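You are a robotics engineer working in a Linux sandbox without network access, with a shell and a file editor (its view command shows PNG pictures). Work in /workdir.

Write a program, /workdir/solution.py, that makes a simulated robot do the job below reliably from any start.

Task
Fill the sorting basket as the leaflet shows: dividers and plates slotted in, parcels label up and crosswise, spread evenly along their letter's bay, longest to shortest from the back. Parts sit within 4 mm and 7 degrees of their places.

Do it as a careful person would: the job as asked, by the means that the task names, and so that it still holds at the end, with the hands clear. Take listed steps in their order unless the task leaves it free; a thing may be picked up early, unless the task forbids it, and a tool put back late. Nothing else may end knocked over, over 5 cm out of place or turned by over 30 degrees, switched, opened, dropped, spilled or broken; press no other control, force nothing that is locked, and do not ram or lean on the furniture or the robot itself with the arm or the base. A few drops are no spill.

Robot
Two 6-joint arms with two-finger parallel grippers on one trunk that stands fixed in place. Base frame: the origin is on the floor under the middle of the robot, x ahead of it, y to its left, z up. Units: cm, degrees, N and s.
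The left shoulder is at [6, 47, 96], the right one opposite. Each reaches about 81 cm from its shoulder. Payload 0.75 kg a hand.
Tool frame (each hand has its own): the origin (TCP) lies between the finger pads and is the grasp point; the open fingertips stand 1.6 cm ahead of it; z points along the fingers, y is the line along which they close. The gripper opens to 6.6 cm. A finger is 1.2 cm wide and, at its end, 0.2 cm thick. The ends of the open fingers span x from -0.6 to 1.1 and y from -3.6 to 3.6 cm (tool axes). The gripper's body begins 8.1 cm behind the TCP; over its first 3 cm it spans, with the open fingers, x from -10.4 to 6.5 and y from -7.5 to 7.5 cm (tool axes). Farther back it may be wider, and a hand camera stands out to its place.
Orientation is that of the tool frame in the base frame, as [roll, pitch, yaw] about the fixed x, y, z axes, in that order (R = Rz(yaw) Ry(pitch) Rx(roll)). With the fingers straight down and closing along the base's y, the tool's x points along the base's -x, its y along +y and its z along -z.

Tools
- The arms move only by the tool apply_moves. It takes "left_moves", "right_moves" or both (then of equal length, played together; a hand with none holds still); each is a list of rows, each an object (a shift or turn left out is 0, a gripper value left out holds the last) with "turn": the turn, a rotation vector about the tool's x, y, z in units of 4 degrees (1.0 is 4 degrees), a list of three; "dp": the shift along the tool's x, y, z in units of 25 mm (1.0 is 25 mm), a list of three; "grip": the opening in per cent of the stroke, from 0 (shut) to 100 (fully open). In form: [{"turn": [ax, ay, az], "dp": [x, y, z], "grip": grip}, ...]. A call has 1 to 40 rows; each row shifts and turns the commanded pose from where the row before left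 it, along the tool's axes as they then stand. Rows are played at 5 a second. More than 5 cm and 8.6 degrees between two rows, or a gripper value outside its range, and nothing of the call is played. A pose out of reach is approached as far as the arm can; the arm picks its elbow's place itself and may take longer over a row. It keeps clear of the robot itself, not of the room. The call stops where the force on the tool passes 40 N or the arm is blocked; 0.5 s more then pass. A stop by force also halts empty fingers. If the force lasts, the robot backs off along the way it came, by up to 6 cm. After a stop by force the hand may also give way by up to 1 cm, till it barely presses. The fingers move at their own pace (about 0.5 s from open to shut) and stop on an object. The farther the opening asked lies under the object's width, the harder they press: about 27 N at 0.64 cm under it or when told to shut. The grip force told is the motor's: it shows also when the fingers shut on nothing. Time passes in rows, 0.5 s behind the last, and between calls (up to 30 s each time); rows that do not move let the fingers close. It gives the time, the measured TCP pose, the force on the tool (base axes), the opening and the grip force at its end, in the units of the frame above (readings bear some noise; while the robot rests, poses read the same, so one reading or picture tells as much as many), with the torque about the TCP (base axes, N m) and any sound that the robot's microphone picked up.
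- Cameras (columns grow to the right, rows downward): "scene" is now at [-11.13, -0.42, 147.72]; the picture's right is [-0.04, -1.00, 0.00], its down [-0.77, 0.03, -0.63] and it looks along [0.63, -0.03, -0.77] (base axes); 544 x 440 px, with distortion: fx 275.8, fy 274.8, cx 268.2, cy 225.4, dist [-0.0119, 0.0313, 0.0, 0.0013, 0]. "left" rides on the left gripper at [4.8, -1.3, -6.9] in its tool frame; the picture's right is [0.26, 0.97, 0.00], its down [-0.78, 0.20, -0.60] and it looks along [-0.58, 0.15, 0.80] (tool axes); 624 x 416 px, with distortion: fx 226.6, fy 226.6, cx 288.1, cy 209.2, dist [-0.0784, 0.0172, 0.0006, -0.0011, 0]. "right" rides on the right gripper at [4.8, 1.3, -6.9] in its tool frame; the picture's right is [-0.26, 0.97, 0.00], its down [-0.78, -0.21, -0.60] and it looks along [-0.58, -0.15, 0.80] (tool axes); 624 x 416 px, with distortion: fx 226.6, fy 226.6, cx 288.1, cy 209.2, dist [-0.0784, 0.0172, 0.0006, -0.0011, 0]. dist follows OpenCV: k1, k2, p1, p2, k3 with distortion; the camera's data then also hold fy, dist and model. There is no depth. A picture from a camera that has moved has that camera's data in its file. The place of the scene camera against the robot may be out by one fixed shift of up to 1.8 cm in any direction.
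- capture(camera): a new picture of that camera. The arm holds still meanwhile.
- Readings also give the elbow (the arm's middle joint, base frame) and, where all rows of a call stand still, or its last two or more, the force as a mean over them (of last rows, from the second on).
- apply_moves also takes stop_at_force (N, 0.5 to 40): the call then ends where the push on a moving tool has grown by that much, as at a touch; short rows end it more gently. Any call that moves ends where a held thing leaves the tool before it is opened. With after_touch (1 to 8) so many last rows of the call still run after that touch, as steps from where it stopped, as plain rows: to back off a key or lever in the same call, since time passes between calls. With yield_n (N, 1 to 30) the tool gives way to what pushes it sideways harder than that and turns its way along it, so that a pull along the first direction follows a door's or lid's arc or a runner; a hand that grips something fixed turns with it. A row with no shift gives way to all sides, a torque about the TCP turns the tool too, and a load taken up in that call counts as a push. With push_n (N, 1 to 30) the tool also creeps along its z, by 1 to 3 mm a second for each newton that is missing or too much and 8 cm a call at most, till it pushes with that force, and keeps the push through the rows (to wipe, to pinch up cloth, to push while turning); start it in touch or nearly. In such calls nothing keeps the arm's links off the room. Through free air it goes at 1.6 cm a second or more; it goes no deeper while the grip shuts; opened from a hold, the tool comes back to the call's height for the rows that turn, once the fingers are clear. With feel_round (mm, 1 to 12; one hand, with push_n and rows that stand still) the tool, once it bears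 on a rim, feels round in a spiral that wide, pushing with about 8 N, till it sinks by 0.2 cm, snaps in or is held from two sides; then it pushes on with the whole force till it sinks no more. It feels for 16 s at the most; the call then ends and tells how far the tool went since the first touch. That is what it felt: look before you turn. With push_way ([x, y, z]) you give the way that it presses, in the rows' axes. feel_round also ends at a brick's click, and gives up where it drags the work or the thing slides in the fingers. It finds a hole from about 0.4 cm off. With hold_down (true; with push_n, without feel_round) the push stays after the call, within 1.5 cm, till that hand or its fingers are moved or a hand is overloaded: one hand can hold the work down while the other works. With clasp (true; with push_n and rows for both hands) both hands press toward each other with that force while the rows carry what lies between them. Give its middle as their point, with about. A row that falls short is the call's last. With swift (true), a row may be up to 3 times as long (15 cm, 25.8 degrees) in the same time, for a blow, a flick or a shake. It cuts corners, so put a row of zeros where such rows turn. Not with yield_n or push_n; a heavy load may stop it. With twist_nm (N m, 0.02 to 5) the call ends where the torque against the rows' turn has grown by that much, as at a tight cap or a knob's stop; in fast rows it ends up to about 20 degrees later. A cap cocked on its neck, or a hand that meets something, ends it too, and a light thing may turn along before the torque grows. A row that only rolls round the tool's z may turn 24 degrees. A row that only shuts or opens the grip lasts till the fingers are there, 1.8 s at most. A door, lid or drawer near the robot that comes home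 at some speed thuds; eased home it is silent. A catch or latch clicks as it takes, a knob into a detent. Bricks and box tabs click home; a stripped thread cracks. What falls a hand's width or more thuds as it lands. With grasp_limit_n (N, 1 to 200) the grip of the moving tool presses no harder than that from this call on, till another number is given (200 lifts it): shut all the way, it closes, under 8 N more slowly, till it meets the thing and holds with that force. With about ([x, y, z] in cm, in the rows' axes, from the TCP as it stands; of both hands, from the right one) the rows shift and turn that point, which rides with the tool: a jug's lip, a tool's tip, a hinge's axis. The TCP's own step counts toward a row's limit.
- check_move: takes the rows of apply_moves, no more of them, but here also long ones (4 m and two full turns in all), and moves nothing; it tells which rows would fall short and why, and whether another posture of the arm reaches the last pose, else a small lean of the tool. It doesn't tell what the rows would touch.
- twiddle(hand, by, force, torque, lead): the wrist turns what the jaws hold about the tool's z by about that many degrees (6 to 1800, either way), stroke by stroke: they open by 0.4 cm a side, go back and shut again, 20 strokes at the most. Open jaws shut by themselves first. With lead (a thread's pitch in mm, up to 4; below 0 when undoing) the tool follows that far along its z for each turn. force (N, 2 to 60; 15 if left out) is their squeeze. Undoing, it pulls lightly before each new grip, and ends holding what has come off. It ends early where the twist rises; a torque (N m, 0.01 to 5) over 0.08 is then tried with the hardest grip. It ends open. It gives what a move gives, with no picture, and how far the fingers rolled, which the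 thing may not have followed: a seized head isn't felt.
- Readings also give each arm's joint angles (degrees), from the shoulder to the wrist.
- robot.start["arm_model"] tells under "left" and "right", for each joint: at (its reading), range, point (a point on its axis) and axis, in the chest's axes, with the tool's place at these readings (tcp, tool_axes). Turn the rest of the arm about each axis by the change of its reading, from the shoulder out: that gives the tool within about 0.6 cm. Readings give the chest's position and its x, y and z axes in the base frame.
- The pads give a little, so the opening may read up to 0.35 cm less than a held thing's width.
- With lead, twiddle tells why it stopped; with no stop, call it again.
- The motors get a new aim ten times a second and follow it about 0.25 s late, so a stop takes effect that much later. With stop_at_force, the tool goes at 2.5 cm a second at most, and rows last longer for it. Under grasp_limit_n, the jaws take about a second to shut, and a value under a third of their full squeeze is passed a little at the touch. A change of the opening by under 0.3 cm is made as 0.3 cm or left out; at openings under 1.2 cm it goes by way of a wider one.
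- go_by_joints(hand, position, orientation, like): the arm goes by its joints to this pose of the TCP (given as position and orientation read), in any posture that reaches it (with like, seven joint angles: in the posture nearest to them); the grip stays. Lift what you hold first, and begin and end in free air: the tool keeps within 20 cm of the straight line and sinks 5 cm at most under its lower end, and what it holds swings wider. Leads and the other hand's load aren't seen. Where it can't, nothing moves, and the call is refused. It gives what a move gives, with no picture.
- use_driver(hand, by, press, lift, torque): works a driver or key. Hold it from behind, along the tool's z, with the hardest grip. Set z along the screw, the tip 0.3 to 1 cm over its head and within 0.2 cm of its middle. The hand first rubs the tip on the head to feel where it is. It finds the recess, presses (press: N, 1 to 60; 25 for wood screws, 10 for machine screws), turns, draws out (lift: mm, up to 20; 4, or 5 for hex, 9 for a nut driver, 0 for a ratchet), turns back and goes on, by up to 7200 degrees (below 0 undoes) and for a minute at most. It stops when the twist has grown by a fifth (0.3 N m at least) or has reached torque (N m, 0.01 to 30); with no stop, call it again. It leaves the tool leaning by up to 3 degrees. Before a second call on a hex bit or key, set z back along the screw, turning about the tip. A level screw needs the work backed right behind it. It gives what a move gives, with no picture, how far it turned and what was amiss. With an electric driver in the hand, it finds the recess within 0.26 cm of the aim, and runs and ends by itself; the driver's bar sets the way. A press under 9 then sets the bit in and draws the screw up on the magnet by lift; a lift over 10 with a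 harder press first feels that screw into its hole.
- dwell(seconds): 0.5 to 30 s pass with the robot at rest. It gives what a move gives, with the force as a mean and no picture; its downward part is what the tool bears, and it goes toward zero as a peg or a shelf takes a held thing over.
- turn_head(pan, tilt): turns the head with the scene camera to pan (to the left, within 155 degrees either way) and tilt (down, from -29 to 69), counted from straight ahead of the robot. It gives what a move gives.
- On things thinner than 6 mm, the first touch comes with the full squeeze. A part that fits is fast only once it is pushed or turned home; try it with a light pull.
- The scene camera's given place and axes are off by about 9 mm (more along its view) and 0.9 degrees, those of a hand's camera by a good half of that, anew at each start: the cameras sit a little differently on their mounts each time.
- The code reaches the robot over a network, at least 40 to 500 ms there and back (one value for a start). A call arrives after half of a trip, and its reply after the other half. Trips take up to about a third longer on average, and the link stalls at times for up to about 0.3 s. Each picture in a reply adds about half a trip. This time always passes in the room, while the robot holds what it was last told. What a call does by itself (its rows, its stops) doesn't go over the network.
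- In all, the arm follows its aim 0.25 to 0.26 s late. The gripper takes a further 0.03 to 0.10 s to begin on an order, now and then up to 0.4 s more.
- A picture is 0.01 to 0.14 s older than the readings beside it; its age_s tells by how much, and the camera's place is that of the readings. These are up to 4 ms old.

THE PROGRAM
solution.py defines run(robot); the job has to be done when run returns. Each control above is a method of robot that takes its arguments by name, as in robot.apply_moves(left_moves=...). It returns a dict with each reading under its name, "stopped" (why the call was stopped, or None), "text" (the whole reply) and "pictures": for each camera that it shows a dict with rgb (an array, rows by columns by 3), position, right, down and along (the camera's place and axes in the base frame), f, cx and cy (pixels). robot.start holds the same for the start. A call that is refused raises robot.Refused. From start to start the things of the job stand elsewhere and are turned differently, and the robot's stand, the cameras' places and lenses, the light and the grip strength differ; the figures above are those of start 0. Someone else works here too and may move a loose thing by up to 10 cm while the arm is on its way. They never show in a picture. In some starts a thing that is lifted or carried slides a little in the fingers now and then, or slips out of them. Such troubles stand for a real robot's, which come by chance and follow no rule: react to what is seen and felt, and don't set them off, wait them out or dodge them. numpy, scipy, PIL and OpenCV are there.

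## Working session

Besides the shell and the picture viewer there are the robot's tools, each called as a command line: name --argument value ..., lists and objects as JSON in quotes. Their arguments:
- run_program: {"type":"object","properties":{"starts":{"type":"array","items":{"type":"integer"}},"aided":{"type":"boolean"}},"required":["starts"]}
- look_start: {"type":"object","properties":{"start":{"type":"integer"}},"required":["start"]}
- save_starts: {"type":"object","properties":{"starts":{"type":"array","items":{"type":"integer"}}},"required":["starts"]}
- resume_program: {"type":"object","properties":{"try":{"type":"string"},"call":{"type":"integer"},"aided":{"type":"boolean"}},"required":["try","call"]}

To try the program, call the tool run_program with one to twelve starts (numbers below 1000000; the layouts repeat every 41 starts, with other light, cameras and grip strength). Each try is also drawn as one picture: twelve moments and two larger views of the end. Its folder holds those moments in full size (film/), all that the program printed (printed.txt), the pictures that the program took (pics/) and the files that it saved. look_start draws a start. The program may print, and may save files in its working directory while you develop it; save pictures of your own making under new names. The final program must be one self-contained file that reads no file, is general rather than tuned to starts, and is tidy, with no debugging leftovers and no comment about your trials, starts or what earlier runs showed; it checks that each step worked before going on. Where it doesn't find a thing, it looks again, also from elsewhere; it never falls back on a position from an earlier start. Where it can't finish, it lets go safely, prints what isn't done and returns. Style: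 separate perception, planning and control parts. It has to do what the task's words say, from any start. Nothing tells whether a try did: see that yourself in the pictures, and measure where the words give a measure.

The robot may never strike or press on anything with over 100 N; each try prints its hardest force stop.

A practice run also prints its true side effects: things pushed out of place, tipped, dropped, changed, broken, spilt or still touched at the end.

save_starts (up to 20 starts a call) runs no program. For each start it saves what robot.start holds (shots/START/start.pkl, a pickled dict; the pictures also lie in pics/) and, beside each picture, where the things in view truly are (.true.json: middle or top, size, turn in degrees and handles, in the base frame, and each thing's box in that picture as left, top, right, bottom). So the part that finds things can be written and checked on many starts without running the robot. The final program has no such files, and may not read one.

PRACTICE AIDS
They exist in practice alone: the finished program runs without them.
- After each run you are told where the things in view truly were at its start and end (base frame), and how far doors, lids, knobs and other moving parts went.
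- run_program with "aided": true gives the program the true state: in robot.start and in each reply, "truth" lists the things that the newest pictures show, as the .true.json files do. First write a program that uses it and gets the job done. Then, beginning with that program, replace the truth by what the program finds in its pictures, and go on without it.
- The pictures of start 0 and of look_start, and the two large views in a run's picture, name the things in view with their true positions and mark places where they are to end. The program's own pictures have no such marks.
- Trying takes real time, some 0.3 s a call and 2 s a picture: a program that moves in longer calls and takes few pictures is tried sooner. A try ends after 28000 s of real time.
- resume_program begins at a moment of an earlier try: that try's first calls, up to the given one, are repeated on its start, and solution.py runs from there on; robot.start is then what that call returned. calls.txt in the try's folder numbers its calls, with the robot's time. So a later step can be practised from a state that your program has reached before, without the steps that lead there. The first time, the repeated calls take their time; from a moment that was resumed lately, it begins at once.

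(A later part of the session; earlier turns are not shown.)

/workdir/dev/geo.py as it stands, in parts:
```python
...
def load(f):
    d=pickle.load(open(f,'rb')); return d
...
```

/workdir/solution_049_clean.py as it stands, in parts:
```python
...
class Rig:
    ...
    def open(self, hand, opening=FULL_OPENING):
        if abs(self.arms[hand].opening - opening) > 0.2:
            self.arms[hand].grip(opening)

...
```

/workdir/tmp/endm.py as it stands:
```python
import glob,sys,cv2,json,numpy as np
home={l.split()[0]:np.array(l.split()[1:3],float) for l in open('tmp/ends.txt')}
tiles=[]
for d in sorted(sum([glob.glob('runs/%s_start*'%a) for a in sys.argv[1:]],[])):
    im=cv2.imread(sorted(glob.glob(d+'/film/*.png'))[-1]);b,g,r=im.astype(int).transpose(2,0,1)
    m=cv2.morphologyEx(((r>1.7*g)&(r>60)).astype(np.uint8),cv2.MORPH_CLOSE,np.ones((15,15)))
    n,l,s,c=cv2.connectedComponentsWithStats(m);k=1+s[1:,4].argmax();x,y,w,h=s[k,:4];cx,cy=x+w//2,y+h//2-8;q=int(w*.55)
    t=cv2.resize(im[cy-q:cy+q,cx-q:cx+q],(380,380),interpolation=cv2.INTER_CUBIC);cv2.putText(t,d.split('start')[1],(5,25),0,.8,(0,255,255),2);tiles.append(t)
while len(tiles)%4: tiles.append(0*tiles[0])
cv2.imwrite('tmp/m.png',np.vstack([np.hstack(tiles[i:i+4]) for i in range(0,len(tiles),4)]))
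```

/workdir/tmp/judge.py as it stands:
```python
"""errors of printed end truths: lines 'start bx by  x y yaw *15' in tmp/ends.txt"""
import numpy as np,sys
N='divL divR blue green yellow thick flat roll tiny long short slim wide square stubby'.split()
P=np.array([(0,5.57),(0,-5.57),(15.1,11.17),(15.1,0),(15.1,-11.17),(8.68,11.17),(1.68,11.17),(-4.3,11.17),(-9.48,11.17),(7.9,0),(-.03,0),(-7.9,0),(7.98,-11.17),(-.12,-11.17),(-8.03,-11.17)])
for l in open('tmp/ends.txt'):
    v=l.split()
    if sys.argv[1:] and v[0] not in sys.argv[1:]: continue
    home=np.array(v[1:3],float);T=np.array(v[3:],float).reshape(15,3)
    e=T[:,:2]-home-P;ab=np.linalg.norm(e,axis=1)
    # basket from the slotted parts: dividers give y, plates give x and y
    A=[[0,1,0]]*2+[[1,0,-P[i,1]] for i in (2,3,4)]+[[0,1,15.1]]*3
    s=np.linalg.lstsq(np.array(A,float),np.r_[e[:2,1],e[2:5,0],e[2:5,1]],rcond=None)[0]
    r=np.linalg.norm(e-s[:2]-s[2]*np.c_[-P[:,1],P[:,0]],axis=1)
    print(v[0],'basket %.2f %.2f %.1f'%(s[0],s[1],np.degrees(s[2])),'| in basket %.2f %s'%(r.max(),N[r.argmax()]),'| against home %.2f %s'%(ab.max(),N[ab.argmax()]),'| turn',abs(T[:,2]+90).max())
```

View /workdir/tmp/m.png

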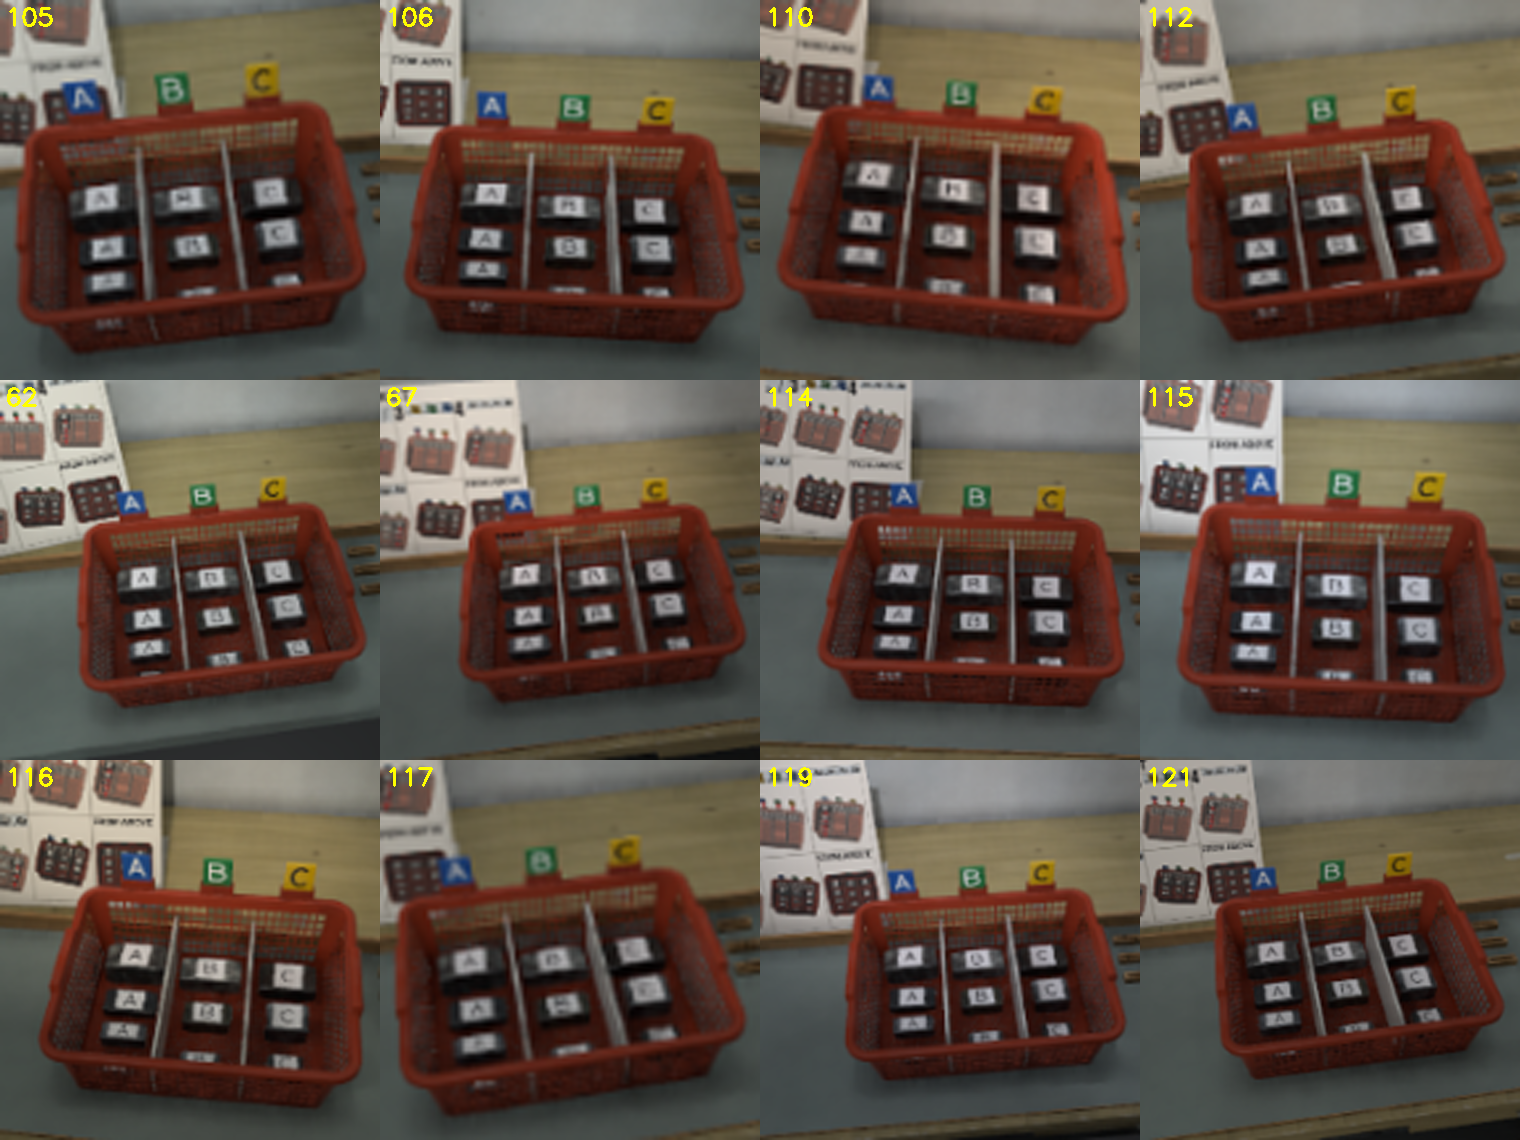

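```bash
cd /workdir && cat > tmp/lsp.py <<'EOF'
import glob,json,sys,numpy as np
d=sys.argv[1];a,b=map(int,sys.argv[2:4])
for f in sorted(glob.glob(d+'/pics/*.json'),key=lambda f:int(f.split('/')[-1].split('_')[0])):
    n=int(f.split('/')[-1].split('_')[0])
    if a<=n<=b:
        j=json.load(open(f));print(f.split('/')[-1][:-5],np.round(j['position'],0),end=' | ')
EOF
python3 tmp/lsp.py runs/051_start117 530 740; echo; echo; python3 tmp/lsp.py runs/051_start119 400 600; cat src/63_eyes.py
```

```text
534_right [ 31. -11.  99.] | 536_right [ 36. -32.  91.] | 542_right [ 45. -12.  99.] | 544_right [ 47. -12.  87.] | 551_right [ 44. -12.  99.] | 555_left [45. 16. 98.] | 563_scene [-11.  -2. 148.] | 565_left [35. -8. 99.] | 567_left [ 45.  19. 101.] | 569_left [53. 31. 96.] | 571_left [38. 31. 96.] | 573_left [47. 20. 99.] | 575_left [59. 23. 96.] | 577_left [36. 20. 92.] | 579_left [32. 20. 99.] | 581_left [45. 24. 96.] | 584_left [23. 21. 93.] | 588_left [ 27.   1. 100.] | 591_right [ 26. -14. 100.] | 599_left [26. -4. 94.] | 600_right [ 26. -20.  94.] | 602_left [26. -5. 94.] | 603_right [ 26. -21.  94.] | 615_scene [-11.  -2. 148.] | 617_right [ 34. -12.  98.] | 620_left [26. 15. 89.] | 630_scene [-11.  -2. 148.] | 632_right [ 34. -12.  98.] | 634_right [ 33.  13. 100.] | 636_right [22. 17. 96.] | 639_right [46.  2. 99.] | 642_left [37. 12. 91.] | 652_left [ 38.   7. 103.] | 653_right [ 35. -14. 103.] | 658_left [ 39.   7. 103.] | 659_right [ 39. -14. 103.] | 669_right [ 37. -27. 100.] | 672_right [ 39. -27.  88.] | 677_right [ 37. -27. 100.] | 681_left [62. 33. 91.] | 695_left [ 35.   2. 110.] | 696_right [ 26. -10. 112.] | 705_right [ 48. -57.  87.] | 708_right [ 49. -57.  82.] | 715_right [ 48. -59.  87.] | 717_right [ 48. -52.  91.] | 727_right [ 31. -28.  99.] |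 732_right [ 33. -28.  86.] | 739_right [ 32. -28.  99.] | 

402_left [31. 12. 99.] | 404_left [30. 13. 99.] | 415_left [30. 13. 99.] | 417_left [35. 19. 98.] | 425_left [35.  4. 98.] | 427_left [36.  3. 86.] | 433_left [35.  4. 99.] | 435_left [35.  3. 96.] | 450_left [35.  3. 96.] | 453_left [32. 28. 91.] | 462_left [ 37.  14. 107.] | 463_right [ 39.  -9. 105.] | 467_left [ 37.   8. 107.] | 468_right [ 38. -14. 107.] | 480_right [43. -8. 98.] | 485_right [45. -8. 86.] | 497_right [43. -8. 98.] | 502_left [49. 20. 98.] | 511_scene [-12.  -1. 147.] | 513_left [39. -3. 98.] | 515_left [ 50.  23. 100.] | 517_left [57. 34. 95.] | 519_left [44. 35. 95.] | 521_left [49. 27. 91.] | 529_left [39. -6. 96.] | 531_left [41. -6. 87.] | 540_left [40. -6. 96.] | 542_left [40. 30. 91.] | 549_left [33. -7. 98.] | 552_left [35. -7. 86.] | 565_left [34. -7. 97.] | 569_right [32. -8. 99.] | 585_right [31. -8. 99.] | 587_right [ 32. -28.  91.] | 593_right [ 45. -10.  99.] | 595_right [ 47. -10.  87.] | 600_right [ 45. -10.  99.] | # ======================================================================================================================
# Control: where to look
# ======================================================================================================================

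class Eyes:
    """Takes the cameras to what has to be seen, and enters what they show in the world."""

    SURVEY = {"left": ((-11, 29), (-11, 41), (1, 41), (1, 29), (13, 29), (13, 41)),
              "right": ((-11, -28), (-8, -38), (8, -38), (2, -27), (12, -27))}  # on the board

    def __init__(self, rig):
        self.rig = rig
        self.tints = {}
        self.scene_error = np.eye(4)
        self.vouched_for = set()  # parts that have just been seen well

    @property
    def world(self):
        return self.rig.world

    def picture(self, hand):
        view = View(self.rig.robot.capture(camera=hand)["pictures"][hand], hand, self.rig.arms[hand].opening)
        view.board_tint = self.tints.get(hand)
        return self.rig.calibration.correct(view)

    def overview(self):
        return View(self.rig.robot.capture(camera="scene")["pictures"]["scene"])

    def look_at(self, point, hands=HANDS, earlier=(), lowest=0.0):
        """A near and steep picture of a point, from another side than the earlier ones, or None."""
        choices = []
        for hand in hands:
            options = self.rig.viewpoints(hand, point, (22, 26, 31), lowest)
            costs = 0.2 * options.distance + 0.002 * options.tilt ** 2
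            for view in earlier:
                costs = costs + 8 * ramp(options.sight @ unit(point - view.pose[:3, 3]), 0.85, 1.0)
            choices.append((costs.min(initial=np.inf) + 3 * self.rig.parked(hand), hand, options, costs))
        for _, hand, options, costs in sorted(choices, key=lambda choice: choice[0]):
            if self.rig.go_to_view(hand, options, costs):
                return self.picture(hand)
        return None

    # The basket

    def find_basket(self):
        """Finds the basket, and learns from its floor where the hands and their cameras truly are."""
        rig, rough = self.rig, spot_basket(View(self.rig.robot.start["pictures"]["scene"]))
        for pan, tilt in ((0, 50), (15, 45), (-15, 45), (0, 60)):
            if rough is None:
                rig.robot.turn_head(pan=pan, tilt=tilt)
                rough = spot_basket(self.overview())
        if rough is None:
            raise Trouble("the basket is not to be seen")
        rig.world = World(rough)
        rig.park(*HANDS)
        for hand in HANDS:
            rig.open(hand)
        if self.study_floor(7, doubt=5.0, lowest=BASKET_FLOOR + 18) < 4:
            raise Trouble("a hand's camera does not make out the basket's floor")
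        for hand in 2 * HANDS:
            basket = rig.calibration.add_fingers(hand)
            if basket is not None:
                self.world.basket = basket
        self.world.home = self.world.basket
        self.scene_error = self.world.basket @ inverse(rough)

    def study_floor(self, count, doubt, lowest=0.0):
        """Refines the calibration by looks at the basket's floor. Tells how many were good for the worse hand."""
        self.rig.calibration.new_basket_place(self.world.basket)
        return min([self._study_floor(hand, count, doubt, lowest) for hand in sorted(HANDS, key=self.rig.parked)])

    def _study_floor(self, hand, count, doubt, lowest):
        calibration, good = self.rig.calibration, 0
        tried = [sighting.view.joints for sighting, _ in calibration.sightings if sighting.view.hand == hand]
        spots = itertools.cycle(((0, 0), (4, 8), (4, -8), (-4, 6), (-4, -6)))
        for spot in itertools.islice(spots, 2 * count + 2):
            options = self.rig.viewpoints(hand, (self.world.basket @ shift(*spot))[:3, 3], (22, 26, 30, 35), lowest)
            novelty = np.min([np.linalg.norm((options.joints - joints) * [2, 1.5, 1, 1, 1, 0.5], axis=1)
                              for joints in tried] + [np.full(len(options.joints), 90.0)], axis=0)
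            costs = 0.3 * options.distance + 0.002 * options.tilt ** 2 - 0.1 * novelty
            if not self.rig.go_to_view(hand, options, costs):
                continue
            view = self.picture(hand)
            tried.append(view.joints)
            sighting = sight_floor(view, self.world.basket, doubt if good < 3 else 1.5)
            basket = calibration.add(sighting) if sighting and sighting.certain else None
            if basket is not None:
                self.world.move_basket(basket)
                good += 1
                if good == count:
                    break
        return good

    def track_basket(self, view, **options):
        """Corrects the basket's pose from a view. Tells whether the view showed it."""
        basket = sight_basket(view, self.world.basket, **options)
        if basket is not None:
            self.world.move_basket(basket)
        return basket is not None

    def track_basket_by_both(self):
        """Corrects the basket's pose by the mean of what both hands' cameras show."""
        poses = [sight_basket(self.picture(hand), self.world.basket, doubt=0.5, trust=6.0) for hand in HANDS]
        if poses := [pose for pose in poses if pose is not None]:
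            self.world.move_basket(levelled(np.mean(poses, axis=0), BASKET_FLOOR))

    def relocate_basket(self):
        """Finds the basket anew, first from afar and then from near by. Gives the last view."""
        self.rig.park(*HANDS)
        rough, views = spot_basket(self.overview()), []
        if rough is not None and not alike(self.scene_error @ rough, self.world.basket, 2.0, 6.0):
            self.world.move_basket(self.scene_error @ rough)
        for spot in ((0, 0), (-5, 0), (-3, 11), (-3, -11), (4, 11), (4, -11)):
            if view := self.look_at((self.world.basket @ shift(*spot))[:3, 3], earlier=views):
                views.append(view)
                if self.track_basket(view, trust=0.0):
                    return view
        if not (views and self.track_basket(views[0])):
            raise Trouble("the basket's floor is not to be seen")
        return views[0]

    # Parts at rest

    def missing(self):
        held = [held.part for held in self.rig.held.values() if held]
        return [part for part in PARTS if part not in self.world.poses and part not in held]

    def survey(self):
        """Finds the parts on the board on both sides of the basket, and the leaflet behind it."""
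        world, zones = self.world, []
        for hand in sorted(HANDS, key=self.rig.parked):
            points = apply(world.board, [(x, y, 3.0) for x, y in self.SURVEY[hand]])
            views = list(filter(None, (self.look_at(point, [hand], lowest=BOARD_TOP + 15) for point in points)))
            if not views:
                raise Trouble(f"the {hand} hand's camera does not get to see the board")
            self.tints[hand] = board_tint(views, world)
            for view in views:
                view.board_tint = self.tints[hand]
            zones.append(Zone(views, (world.board @ shift(0, 34 * SIDE[hand]))[:3, 3], 26.0))
        self.rig.park(*HANDS)
        world.leaflet_side = leaflet_side(self.overview(), inverse(self.scene_error) @ world.board)
        find_parts(zones, PARTS, world)
        world.add_stands()
        world.sort_dividers()

    def search(self, part, near):
        """Looks for a part round a point, and then all over the table. Tells whether it is found."""
        world = self.world
        if part.kind != "parcel" and world.in_basket(shift(*near)) and world.is_vacant(world.target(part)):
            world.poses[part] = world.target(part)
            self.measure(part)
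            if part in world.poses:
                return True
        spots = apply(world.board, np.column_stack(grid((-12, 2, 16, 28), range(-49, 50, 14), (0,))))
        spots = spots[world.on_table(spots)]
        spots = spots[np.argsort(np.linalg.norm((spots - near)[:, :2], axis=1))]
        return any(self._find_at(part, spot) for spot in (near, *spots))

    def search_anew(self, part):
        """Looks once more for a part whose pose is in doubt, and keeps that pose only if no other is found."""
        pose = self.world.poses[part]
        self.world.forget(part)
        if not self.search(part, pose[:3, 3]):
            self.world.poses[part] = pose

    def _find_at(self, part, spot):
        spot, views = np.r_[spot[:2], self.world.ground(spot) + 3.0], []
        while len(views) < 3 and (view := self.look_at(spot, earlier=views)):
            views.append(view)
        if views:
            find_parts([Zone(views, spot, 12.0)], self.missing(), self.world)
        if part in self.world.poses:
            self.vouched_for.add(part)
        return part in self.world.poses

    def confirm(self, part, hand):
        """Corrects the pose of the part under a hand. Tells whether it is there, and else takes a better look."""
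        view, vouched_for = self.picture(hand), part in self.vouched_for
        self.vouched_for.discard(part)
        if self.world.in_basket(self.world.poses[part]):
            self.track_basket(view)
        pose = refit_resting(view, part, self.world)
        if pose is not None:
            self.world.poses[part] = pose
        elif not vouched_for:
            self.measure(part)
            self.vouched_for |= {part} & self.world.poses.keys()
        return pose is not None or vouched_for

    def measure(self, part, view=None):
        """Measures where a part lies, in a view or in better ones. Forgets it if it is gone. Gives the last view."""
        world, views = self.world, []
        for looks in range(3):
            if looks or not view:
                view = self.look_at(world.poses[part][:3, 3], earlier=views) or view
                views += [view] if view else []
            if view and (not world.in_basket(world.poses[part]) or self.track_basket(view) or looks == 2):
                pose = refit_resting(view, part, world)
                if pose is not None:
                    world.settle(part, pose)
                    return view
        world.forget(part)
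        return view

    # Parts in the hand

    def watch(self, hand):
        """Brings the free hand's camera to see the face, an edge and the foot of a held plate. Tells whether it did."""
        looker, held = other(hand), self.rig.held[hand]
        pose = self.rig.arms[hand].tool @ inverse(held.grip)
        self.rig.open(looker)
        near_corner = (shift(y=2.0 * SIDE[looker]) @ pose @ shift(z=-2.2))[:3, 3]
        options = self.rig.viewpoints(looker, near_corner, (19, 23, 28))
        costs = 0.15 * options.distance + 10 * ((abs(options.sight @ pose[:3, :3]) - 0.57) ** 2).sum(axis=1)
        costs[options.sight[:, 1] * SIDE[looker] > -0.25] = np.inf
        return self.rig.go_to_view(looker, options, costs + 2.0 * (options.sight[:, 0] < 0))

    def inspect(self, hand):
        """Brings the free hand's camera to see a held divider from end to end. Tells whether it did."""
        looker, pose = other(hand), self.rig.arms[hand].tool @ inverse(self.rig.held[hand].grip)
        self.rig.open(looker)
        options = self.rig.viewpoints(looker, pose[:3, 3], (26, 30))
        in_line = abs(tool_pose(looker, options.joints)[:, :3, 1] @ pose[:3, 0])
        return self.rig.go_to_view(looker, options, -10 * abs(options.sight @ pose[:3, 1]) - 5 * in_line)

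    def held_pose(self, view, hand, lowest=0.0):
        """Where a view shows the part that a hand holds, or None. A thin one has to be seen from the other hand."""
        held, arm = self.rig.held[hand], self.rig.arms[hand]
        pose = arm.tool @ inverse(held.grip)
        if held.part.kind == "parcel":
            return refit_held_parcel(view, held.part, pose, arm.tool)
        facing = abs(pose[:3, 1] @ unit((pose - view.pose)[:3, 3]))
        if view.hand == hand or facing < (0.25 if held.part.kind == "plate" else 0.45):
            return None
        view = view.past_fingers(arm.tool, arm.opening, margin=2)
        if held.part.kind == "plate":
            return refit_held_plate(view, held.part, pose, arm.tool, arm.opening, lowest)
        return refit_held_divider(view, held.part, pose, arm.tool)

    def check_grip(self, hand, looker=None):
        """Corrects what is known of how a hand holds its part. Gives the picture."""
        view = self.picture(looker or hand)
        pose = self.held_pose(view, hand)
        if pose is not None:
            self.rig.held[hand].grip = inverse(pose) @ self.rig.arms[hand].tool
        return view
```

```bash
cd /workdir && cat > tmp/mt.py <<'EOF'
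import sys,cv2,numpy as np
ts=[]
for a in sys.argv[1:]:
    d,n=a.split(':');im=cv2.resize(cv2.imread(f'runs/{d}/pics/{n}.png'),(624,416));cv2.putText(im,a,(5,20),0,.6,(0,255,255),2);ts.append(im)
while len(ts)%3: ts.append(0*ts[0])
cv2.imwrite('tmp/m.png',np.vstack([np.hstack(ts[i:i+3]) for i in range(0,len(ts),3)]))
EOF
d=051_start117; e=051_start119; python3 tmp/mt.py $d:555_left $d:567_left $d:581_left $d:620_left $d:634_right $d:642_left $e:502_left $e:515_left $e:521_left
```

```text
(no output)
```

View /workdir/tmp/m.png

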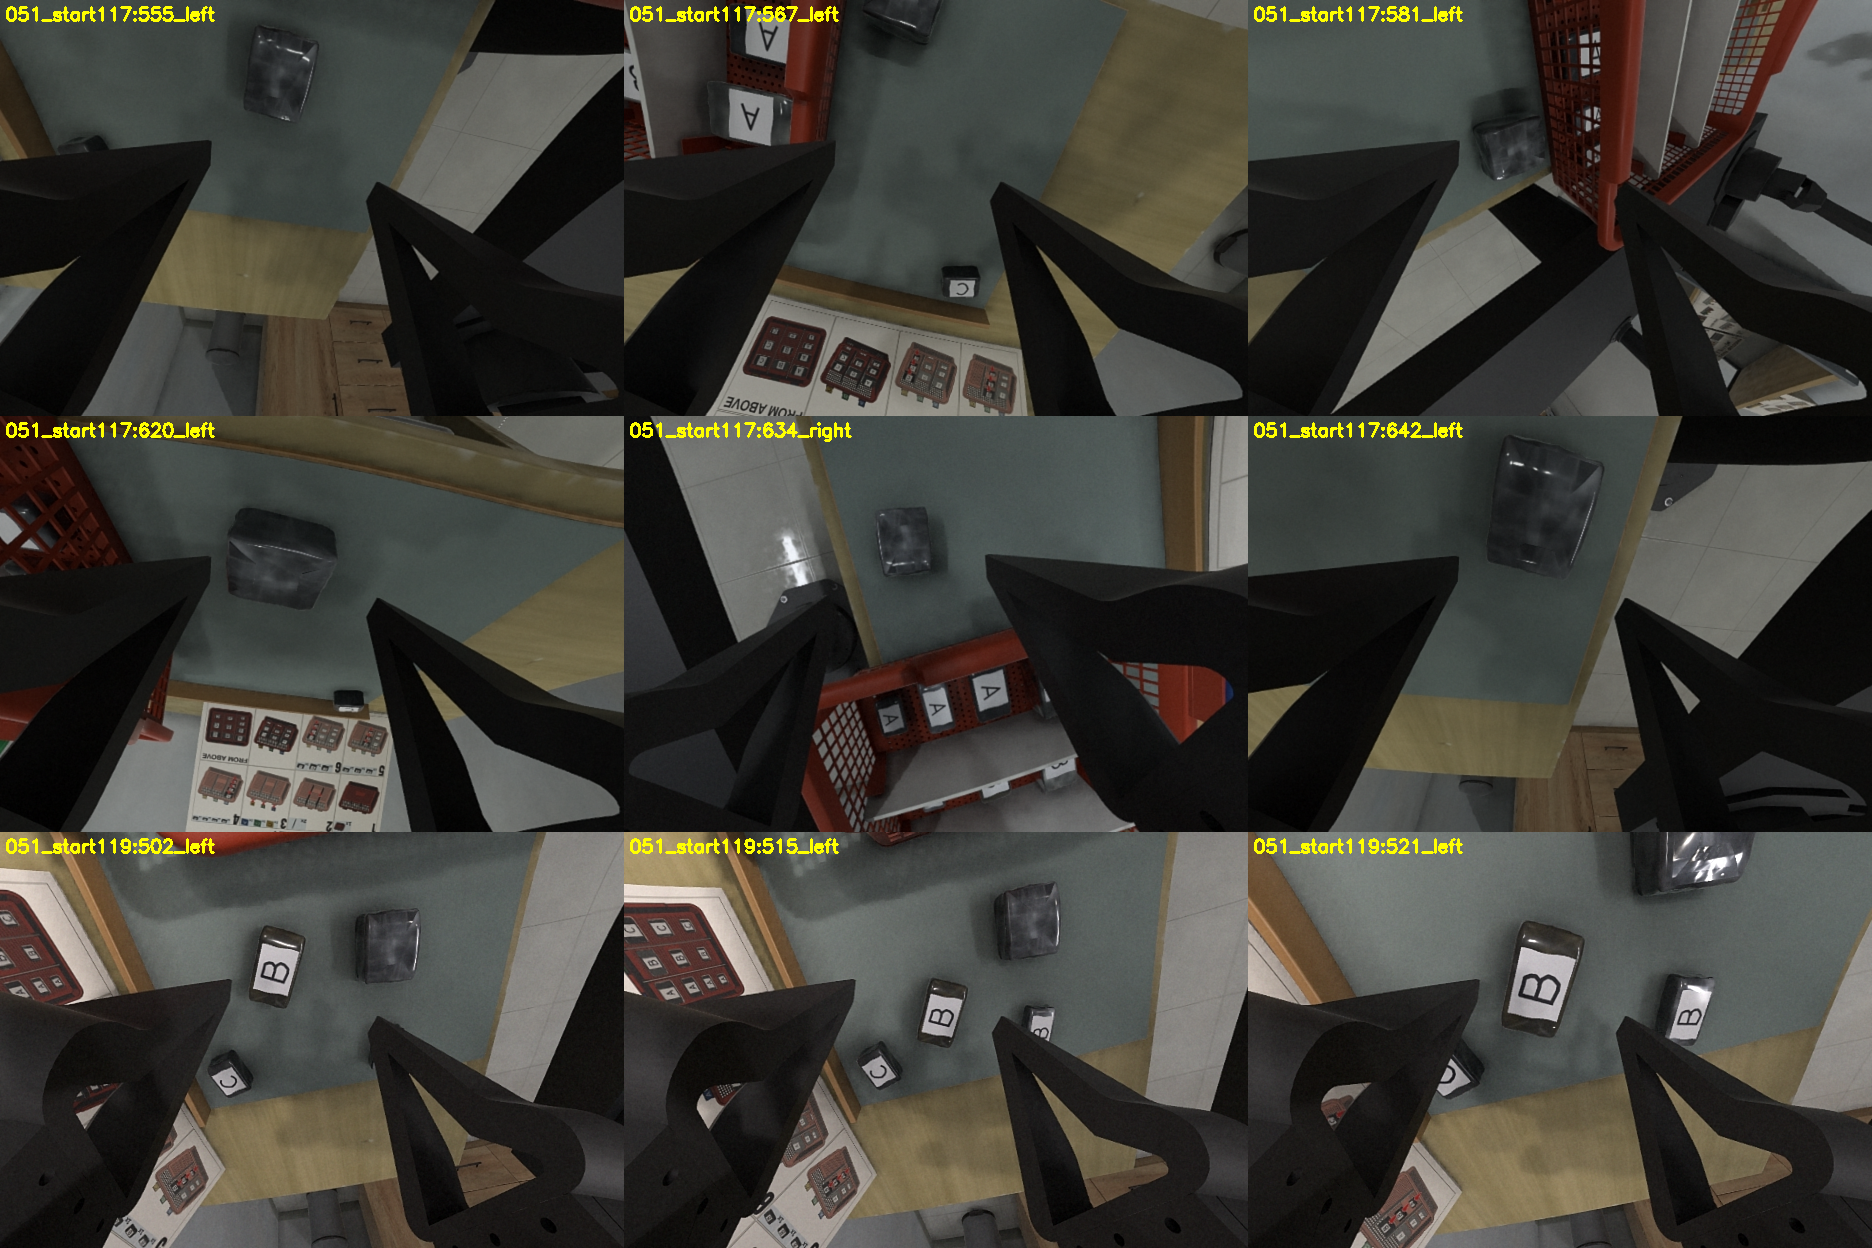

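run_program --starts '[40,83,107,123,126,130]'

```text
start 40: the program ran to its end; ended at 1528 s after 863 calls; force stops 0; side effects: none; picture: runs/052_start40/film.png
truly, at the start (base frame, cm): basket divider middle [50.0, -40.0, 79.7], turned -90.0 degrees; basket divider middle [50.0, -45.2, 79.7], turned -90.0 degrees; blue letter plate middle [55.0, -31.5, 78.5], turned -90.0 degrees; green letter plate middle [64.0, -31.5, 78.5], turned -90.0 degrees; yellow letter plate middle [59.5, -31.5, 78.5], turned -90.0 degrees; thick parcel middle [54.0, 33.5, 77.8], turned -84.0 degrees; flat parcel middle [45.5, -32.0, 76.7], turned -98.0 degrees; roll parcel middle [36.5, 22.5, 77.0], turned -78.0 degrees; tiny parcel middle [63.0, 22.0, 76.7], turned -100.0 degrees; long parcel middle [36.5, 33.5, 77.3], turned -95.0 degrees; short parcel middle [57.0, 23.0, 77.1], turned -83.0 degrees; slim parcel middle [44.0, 38.0, 76.8], turned -149.0 degrees; wide parcel middle [33.8, -32.4, 77.1], turned -91.0 degrees; square parcel middle [45.3, 23.5, 77.4], turned -94.0 degrees; stubby parcel middle [63.6, 31.1, 77.2], turned -42.0 degrees; right drawer of the table middle [49.8, -34.0, 65.5], slid to 0.0 (shut 0.0, open 31.0)
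truly, at the end (base frame, cm): basket divider middle [51.1, 1.6, 80.1], turned -90.0 degrees; basket divider middle [51.1, -9.6, 80.1], turned -90.0 degrees; blue letter plate middle [66.4, 7.1, 89.8], turned -90.0 degrees; green letter plate middle [66.4, -4.1, 89.8], turned -90.0 degrees; yellow letter plate middle [66.3, -15.3, 89.8], turned -90.0 degrees; thick parcel middle [59.8, 7.1, 78.2], turned -90.0 degrees; flat parcel middle [52.8, 7.3, 77.1], turned -89.0 degrees; roll parcel middle [47.0, 7.3, 77.4], turned -90.0 degrees; tiny parcel middle [41.7, 7.2, 77.1], turned -90.0 degrees; long parcel middle [59.0, -4.0, 77.7], turned -89.0 degrees; short parcel middle [51.0, -3.8, 77.5], turned -90.0 degrees; slim parcel middle [43.4, -4.0, 77.2], turned -91.0 degrees; wide parcel middle [59.2, -15.1, 77.5], turned -89.0 degrees; square parcel middle [51.1, -15.2, 77.8], turned -90.0 degrees; stubby parcel middle [43.2, -15.3, 77.6], turned -89.0 degrees
truly, parts that move: right drawer of the table slides from 0 (shut) to 310 (open) mm: 0 at the start, 0 to 0 on the way, 0 at the end; left drawer of the table slides from 0 (shut) to 310 (open) mm: 0 at the start, 0 to 0 on the way, 0 at the end
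The basket is filled as the leaflet shows.

start 83: the program ran to its end; ended at 1535 s after 813 calls; force stops 0; side effects: none; picture: runs/052_start83/film.png
truly, at the start (base frame, cm): basket divider middle [45.0, -45.0, 79.7], turned -90.0 degrees; basket divider middle [45.0, -50.2, 79.7], turned -90.0 degrees; blue letter plate middle [50.0, -36.5, 78.5], turned -90.0 degrees; green letter plate middle [59.0, -36.5, 78.5], turned -90.0 degrees; yellow letter plate middle [54.5, -36.5, 78.5], turned -90.0 degrees; thick parcel middle [49.0, 28.5, 77.8], turned -84.0 degrees; flat parcel middle [40.5, -37.0, 76.7], turned -98.0 degrees; roll parcel middle [31.5, 17.5, 77.0], turned -78.0 degrees; tiny parcel middle [58.0, 17.0, 76.7], turned -100.0 degrees; long parcel middle [31.5, 28.5, 77.3], turned -95.0 degrees; short parcel middle [49.2, 17.8, 77.1], turned -86.0 degrees; slim parcel middle [40.1, 26.6, 76.8], turned -63.0 degrees; wide parcel middle [31.5, -37.0, 77.1], turned -83.0 degrees; square parcel middle [40.3, 18.5, 77.4], turned -94.0 degrees; stubby parcel middle [58.1, 25.0, 77.2], turned -81.0 degrees; sorting basket middle [46.2, -9.0, 82.2], turned -90.0 degrees
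truly, at the end (base frame, cm): basket divider middle [46.2, -3.5, 80.1], turned -90.0 degrees; basket divider middle [46.3, -14.7, 80.1], turned -90.0 degrees; blue letter plate middle [61.5, 2.0, 89.8], turned -90.0 degrees; green letter plate middle [61.4, -9.1, 89.8], turned -90.0 degrees; yellow letter plate middle [61.4, -20.4, 89.9], turned -90.0 degrees; thick parcel middle [54.9, 2.2, 78.2], turned -90.0 degrees; flat parcel middle [48.1, 2.1, 77.1], turned -89.0 degrees; roll parcel middle [42.0, 2.1, 77.4], turned -90.0 degrees; tiny parcel middle [36.8, 2.3, 77.1], turned -92.0 degrees; long parcel middle [54.2, -9.1, 77.7], turned -90.0 degrees; short parcel middle [46.2, -8.8, 77.5], turned -90.0 degrees; slim parcel middle [38.4, -9.1, 77.2], turned -89.0 degrees; wide parcel middle [54.4, -20.3, 77.5], turned -91.0 degrees; square parcel middle [46.1, -20.2, 77.8], turned -89.0 degrees; stubby parcel middle [38.2, -20.1, 77.6], turned -92.0 degrees
truly, parts that move: right drawer of the table slides from 0 (shut) to 310 (open) mm: 0 at the start, 0 to 0 on the way, 0 at the end; left drawer of the table slides from 0 (shut) to 310 (open) mm: 0 at the start, 0 to 0 on the way, 0 at the end
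The basket is filled as the leaflet shows.

start 107: the program ran to its end; ended at 1555 s after 762 calls; force stops 0; side effects: none; picture: runs/052_start107/film.png
truly, at the start (base frame, cm): basket divider middle [55.0, -35.0, 79.7], turned -90.0 degrees; basket divider middle [55.0, -40.2, 79.7], turned -90.0 degrees; blue letter plate middle [60.0, -26.5, 78.5], turned -90.0 degrees; green letter plate middle [69.0, -26.5, 78.5], turned -90.0 degrees; yellow letter plate middle [64.5, -26.5, 78.5], turned -90.0 degrees; thick parcel middle [59.0, 38.5, 77.8], turned -84.0 degrees; flat parcel middle [50.5, -27.0, 76.7], turned -98.0 degrees; roll parcel middle [41.5, 27.5, 77.0], turned -78.0 degrees; tiny parcel middle [68.0, 27.0, 76.7], turned -100.0 degrees; long parcel middle [41.5, 38.5, 77.3], turned -95.0 degrees; short parcel middle [59.2, 27.8, 77.1], turned -86.0 degrees; slim parcel middle [51.9, 36.5, 76.8], turned 76.0 degrees; wide parcel middle [41.5, -27.0, 77.1], turned -83.0 degrees; square parcel middle [50.3, 28.5, 77.4], turned -94.0 degrees; stubby parcel middle [68.2, 39.0, 77.2], turned -75.0 degrees; sorting basket middle [56.2, 1.0, 82.2], turned -90.0 degrees
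truly, at the end (base frame, cm): basket divider middle [56.1, 6.5, 80.1], turned -90.0 degrees; basket divider middle [56.3, -4.7, 80.1], turned -90.0 degrees; blue letter plate middle [71.2, 12.1, 89.8], turned -90.0 degrees; green letter plate middle [71.2, 0.9, 89.8], turned -90.0 degrees; yellow letter plate middle [71.2, -10.3, 89.8], turned -90.0 degrees; thick parcel middle [64.7, 12.2, 78.2], turned -89.0 degrees; flat parcel middle [57.8, 12.2, 77.1], turned -90.0 degrees; roll parcel middle [51.9, 11.9, 77.4], turned -89.0 degrees; tiny parcel middle [46.5, 12.2, 77.1], turned -92.0 degrees; long parcel middle [64.1, 1.0, 77.7], turned -90.0 degrees; short parcel middle [56.1, 1.0, 77.5], turned -89.0 degrees; slim parcel middle [48.2, 1.0, 77.2], turned -89.0 degrees; wide parcel middle [64.2, -10.4, 77.5], turned -90.0 degrees; square parcel middle [56.0, -10.3, 77.8], turned -89.0 degrees; stubby parcel middle [48.1, -10.3, 77.6], turned -89.0 degrees
truly, parts that move: right drawer of the table slides from 0 (shut) to 310 (open) mm: 0 at the start, 0 to 0 on the way, 0 at the end; left drawer of the table slides from 0 (shut) to 310 (open) mm: 0 at the start, 0 to 0 on the way, 0 at the end
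The basket is filled as the leaflet shows.

start 123: the program ran to its end; ended at 1441 s after 772 calls; force stops 0; side effects: none; picture: runs/052_start123/film.png
truly, at the start (base frame, cm): basket divider middle [55.0, -35.0, 79.7], turned -90.0 degrees; basket divider middle [55.0, -40.2, 79.7], turned -90.0 degrees; blue letter plate middle [60.0, -26.5, 78.5], turned -90.0 degrees; green letter plate middle [69.0, -26.5, 78.5], turned -90.0 degrees; yellow letter plate middle [64.5, -26.5, 78.5], turned -90.0 degrees; thick parcel middle [62.4, 43.0, 77.8], turned 108.0 degrees; flat parcel middle [50.5, -27.0, 76.7], turned -98.0 degrees; roll parcel middle [41.5, 27.5, 77.0], turned -78.0 degrees; tiny parcel middle [66.4, 29.2, 76.7], turned -94.0 degrees; long parcel middle [41.5, 38.5, 77.3], turned -95.0 degrees; short parcel middle [59.2, 27.8, 77.1], turned -86.0 degrees; slim parcel middle [52.4, 36.7, 76.8], turned -155.0 degrees; wide parcel middle [41.5, -27.0, 77.1], turned -83.0 degrees; square parcel middle [50.3, 28.5, 77.4], turned -94.0 degrees; stubby parcel middle [70.7, 39.5, 77.2], turned 0.0 degrees; sorting basket middle [56.2, 1.0, 82.2], turned -90.0 degrees
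truly, at the end (base frame, cm): basket divider middle [56.4, 6.6, 80.1], turned -90.0 degrees; basket divider middle [56.3, -4.7, 80.1], turned -90.0 degrees; blue letter plate middle [71.5, 12.2, 89.9], turned -90.0 degrees; green letter plate middle [71.4, 1.0, 89.8], turned -89.0 degrees; yellow letter plate middle [71.5, -10.2, 89.8], turned -90.0 degrees; thick parcel middle [64.9, 12.2, 78.2], turned -87.0 degrees; flat parcel middle [57.9, 12.2, 77.1], turned -90.0 degrees; roll parcel middle [52.0, 12.1, 77.4], turned -90.0 degrees; tiny parcel middle [46.8, 12.1, 77.1], turned -90.0 degrees; long parcel middle [64.2, 0.9, 77.7], turned -90.0 degrees; short parcel middle [56.2, 0.9, 77.5], turned -90.0 degrees; slim parcel middle [48.3, 0.9, 77.2], turned -90.0 degrees; wide parcel middle [64.3, -10.4, 77.5], turned -89.0 degrees; square parcel middle [56.3, -10.2, 77.8], turned -89.0 degrees; stubby parcel middle [48.2, -10.3, 77.6], turned -91.0 degrees
truly, parts that move: right drawer of the table slides from 0 (shut) to 310 (open) mm: 0 at the start, 0 to 0 on the way, 0 at the end; left drawer of the table slides from 0 (shut) to 310 (open) mm: 0 at the start, 0 to 0 on the way, 0 at the end
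The basket is filled as the leaflet shows.

start 126: the program ran to its end; ended at 1541 s after 797 calls; force stops 0; side effects: none; picture: runs/052_start126/film.png
truly, at the start (base frame, cm): basket divider middle [55.0, -35.0, 79.7], turned -90.0 degrees; basket divider middle [55.0, -40.2, 79.7], turned -90.0 degrees; blue letter plate middle [60.0, -26.5, 78.5], turned -90.0 degrees; green letter plate middle [69.0, -26.5, 78.5], turned -90.0 degrees; yellow letter plate middle [64.5, -26.5, 78.5], turned -90.0 degrees; thick parcel middle [59.4, 39.4, 77.8], turned -18.0 degrees; flat parcel middle [50.5, -27.0, 76.7], turned -98.0 degrees; roll parcel middle [41.5, 27.5, 77.0], turned -78.0 degrees; tiny parcel middle [68.0, 27.0, 76.7], turned -100.0 degrees; long parcel middle [41.5, 38.5, 77.3], turned -95.0 degrees; short parcel middle [60.8, 28.1, 77.1], turned -72.0 degrees; slim parcel middle [50.2, 39.5, 76.8], turned -104.0 degrees; wide parcel middle [41.5, -27.0, 77.1], turned -83.0 degrees; square parcel middle [50.3, 28.5, 77.4], turned -94.0 degrees; stubby parcel middle [68.2, 39.0, 77.2], turned -75.0 degrees; sorting basket middle [56.2, 1.0, 82.2], turned -90.0 degrees
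truly, at the end (base frame, cm): basket divider middle [56.1, 6.7, 80.1], turned -90.0 degrees; basket divider middle [56.1, -4.6, 80.1], turned -90.0 degrees; blue letter plate middle [71.2, 12.3, 89.8], turned -90.0 degrees; green letter plate middle [71.2, 1.1, 89.8], turned -90.0 degrees; yellow letter plate middle [71.3, -10.1, 89.8], turned -90.0 degrees; thick parcel middle [64.8, 12.3, 78.2], turned -88.0 degrees; flat parcel middle [57.7, 12.4, 77.1], turned -88.0 degrees; roll parcel middle [52.0, 12.2, 77.4], turned -90.0 degrees; tiny parcel middle [46.7, 12.2, 77.1], turned -90.0 degrees; long parcel middle [64.0, 1.1, 77.7], turned -90.0 degrees; short parcel middle [56.0, 1.1, 77.5], turned -90.0 degrees; slim parcel middle [48.3, 0.9, 77.2], turned -91.0 degrees; wide parcel middle [64.2, -10.0, 77.5], turned -91.0 degrees; square parcel middle [56.1, -10.2, 77.8], turned -89.0 degrees; stubby parcel middle [48.2, -10.1, 77.6], turned -91.0 degrees
truly, parts that move: right drawer of the table slides from 0 (shut) to 310 (open) mm: 0 at the start, 0 to 0 on the way, 0 at the end; left drawer of the table slides from 0 (shut) to 310 (open) mm: 0 at the start, 0 to 0 on the way, 0 at the end
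The basket is filled as the leaflet shows.

start 130: the program ran to its end; ended at 1382 s after 701 calls; force stops 0; side effects: none; picture: runs/052_start130/film.png
truly, at the start (base frame, cm): basket divider middle [55.0, -45.0, 79.7], turned -90.0 degrees; basket divider middle [55.0, -50.2, 79.7], turned -90.0 degrees; blue letter plate middle [60.0, -36.5, 78.5], turned -90.0 degrees; green letter plate middle [69.0, -36.5, 78.5], turned -90.0 degrees; yellow letter plate middle [64.5, -36.5, 78.5], turned -90.0 degrees; thick parcel middle [59.0, 28.5, 77.8], turned -84.0 degrees; flat parcel middle [50.5, -37.0, 76.7], turned -98.0 degrees; roll parcel middle [41.5, 17.5, 77.0], turned -78.0 degrees; tiny parcel middle [68.0, 17.0, 76.7], turned -100.0 degrees; long parcel middle [41.5, 28.5, 77.3], turned -95.0 degrees; short parcel middle [59.2, 17.8, 77.1], turned -86.0 degrees; slim parcel middle [50.7, 32.0, 76.8], turned -33.0 degrees; wide parcel middle [41.5, -37.0, 77.1], turned -83.0 degrees; square parcel middle [50.3, 18.5, 77.4], turned -94.0 degrees; stubby parcel middle [68.2, 29.0, 77.2], turned -75.0 degrees; sorting basket middle [56.2, -9.0, 82.2], turned -90.0 degrees
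truly, at the end (base frame, cm): basket divider middle [55.9, -3.4, 80.1], turned -90.0 degrees; basket divider middle [55.9, -14.7, 80.1], turned -90.0 degrees; blue letter plate middle [71.1, 2.2, 89.8], turned -90.0 degrees; green letter plate middle [71.2, -9.0, 89.8], turned -90.0 degrees; yellow letter plate middle [71.2, -20.2, 89.8], turned -90.0 degrees; thick parcel middle [64.9, 2.1, 78.2], turned -86.0 degrees; flat parcel middle [57.8, 2.0, 77.1], turned -91.0 degrees; roll parcel middle [51.9, 2.1, 77.4], turned -89.0 degrees; tiny parcel middle [46.5, 2.2, 77.1], turned -91.0 degrees; long parcel middle [64.1, -9.0, 77.7], turned -90.0 degrees; short parcel middle [56.2, -9.1, 77.5], turned -90.0 degrees; slim parcel middle [48.3, -9.2, 77.2], turned -92.0 degrees; wide parcel middle [64.1, -20.2, 77.5], turned -90.0 degrees; square parcel middle [56.0, -20.2, 77.8], turned -90.0 degrees; stubby parcel middle [48.0, -20.1, 77.6], turned -91.0 degrees
truly, parts that move: right drawer of the table slides from 0 (shut) to 310 (open) mm: 0 at the start, 0 to 0 on the way, 0 at the end; left drawer of the table slides from 0 (shut) to 310 (open) mm: 0 at the start, 0 to 0 on the way, 0 at the end
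The basket is filled as the leaflet shows.
```

```bash
cd /workdir; cmp solution.py solution_049_clean.py && echo same; cut -d' ' -f1 tmp/ends.txt | tr '\n' ' '; echo; ls runs | tail -8
```

```text
same
62 67 105 106 110 112 114 115 116 117 119 121 
051_start119
051_start121
052_start107
052_start123
052_start126
052_start130
052_start40
052_start83
```

```bash
cd /workdir && cat >> tmp/ends.txt <<'EOF'
40 51.2 -4 51.1 1.6 -90 51.1 -9.6 -90 66.4 7.1 -90 66.4 -4.1 -90 66.3 -15.3 -90 59.8 7.1 -90 52.8 7.3 -89 47.0 7.3 -90 41.7 7.2 -90 59.0 -4.0 -89 51.0 -3.8 -90 43.4 -4.0 -91 59.2 -15.1 -89 51.1 -15.2 -90 43.2 -15.3 -89
83 46.2 -9 46.2 -3.5 -90 46.3 -14.7 -90 61.5 2.0 -90 61.4 -9.1 -90 61.4 -20.4 -90 54.9 2.2 -90 48.1 2.1 -89 42.0 2.1 -90 36.8 2.3 -92 54.2 -9.1 -90 46.2 -8.8 -90 38.4 -9.1 -89 54.4 -20.3 -91 46.1 -20.2 -89 38.2 -20.1 -92
107 56.2 1 56.1 6.5 -90 56.3 -4.7 -90 71.2 12.1 -90 71.2 0.9 -90 71.2 -10.3 -90 64.7 12.2 -89 57.8 12.2 -90 51.9 11.9 -89 46.5 12.2 -92 64.1 1.0 -90 56.1 1.0 -89 48.2 1.0 -89 64.2 -10.4 -90 56.0 -10.3 -89 48.1 -10.3 -89
123 56.2 1 56.4 6.6 -90 56.3 -4.7 -90 71.5 12.2 -90 71.4 1.0 -89 71.5 -10.2 -90 64.9 12.2 -87 57.9 12.2 -90 52.0 12.1 -90 46.8 12.1 -90 64.2 0.9 -90 56.2 0.9 -90 48.3 0.9 -90 64.3 -10.4 -89 56.3 -10.2 -89 48.2 -10.3 -91
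126 56.2 1 56.1 6.7 -90 56.1 -4.6 -90 71.2 12.3 -90 71.2 1.1 -90 71.3 -10.1 -90 64.8 12.3 -88 57.7 12.4 -88 52.0 12.2 -90 46.7 12.2 -90 64.0 1.1 -90 56.0 1.1 -90 48.3 0.9 -91 64.2 -10.0 -91 56.1 -10.2 -89 48.2 -10.1 -91
130 56.2 -9 55.9 -3.4 -90 55.9 -14.7 -90 71.1 2.2 -90 71.2 -9.0 -90 71.2 -20.2 -90 64.9 2.1 -86 57.8 2.0 -91 51.9 2.1 -89 46.5 2.2 -91 64.1 -9.0 -90 56.2 -9.1 -90 48.3 -9.2 -92 64.1 -20.2 -90 56.0 -20.2 -90 48.0 -20.1 -91
EOF
python3 tmp/judge.py 40 83 107 123 126 130; python3 tmp/endm.py 052
```

```text
40 basket 0.07 -0.01 -0.3 | in basket 0.32 short | against home 0.26 short | turn 1.0
83 basket 0.13 -0.10 -0.3 | in basket 0.32 short | against home 0.26 blue | turn 2.0
107 basket -0.10 -0.10 -0.0 | in basket 0.20 divR | against home 0.27 roll | turn 2.0
123 basket 0.17 -0.04 0.1 | in basket 0.22 wide | against home 0.26 wide | turn 3.0
126 basket -0.07 0.04 0.2 | in basket 0.21 roll | against home 0.29 flat | turn 2.0
130 basket -0.13 -0.06 0.2 | in basket 0.20 divR | against home 0.33 divR | turn 4.0
```

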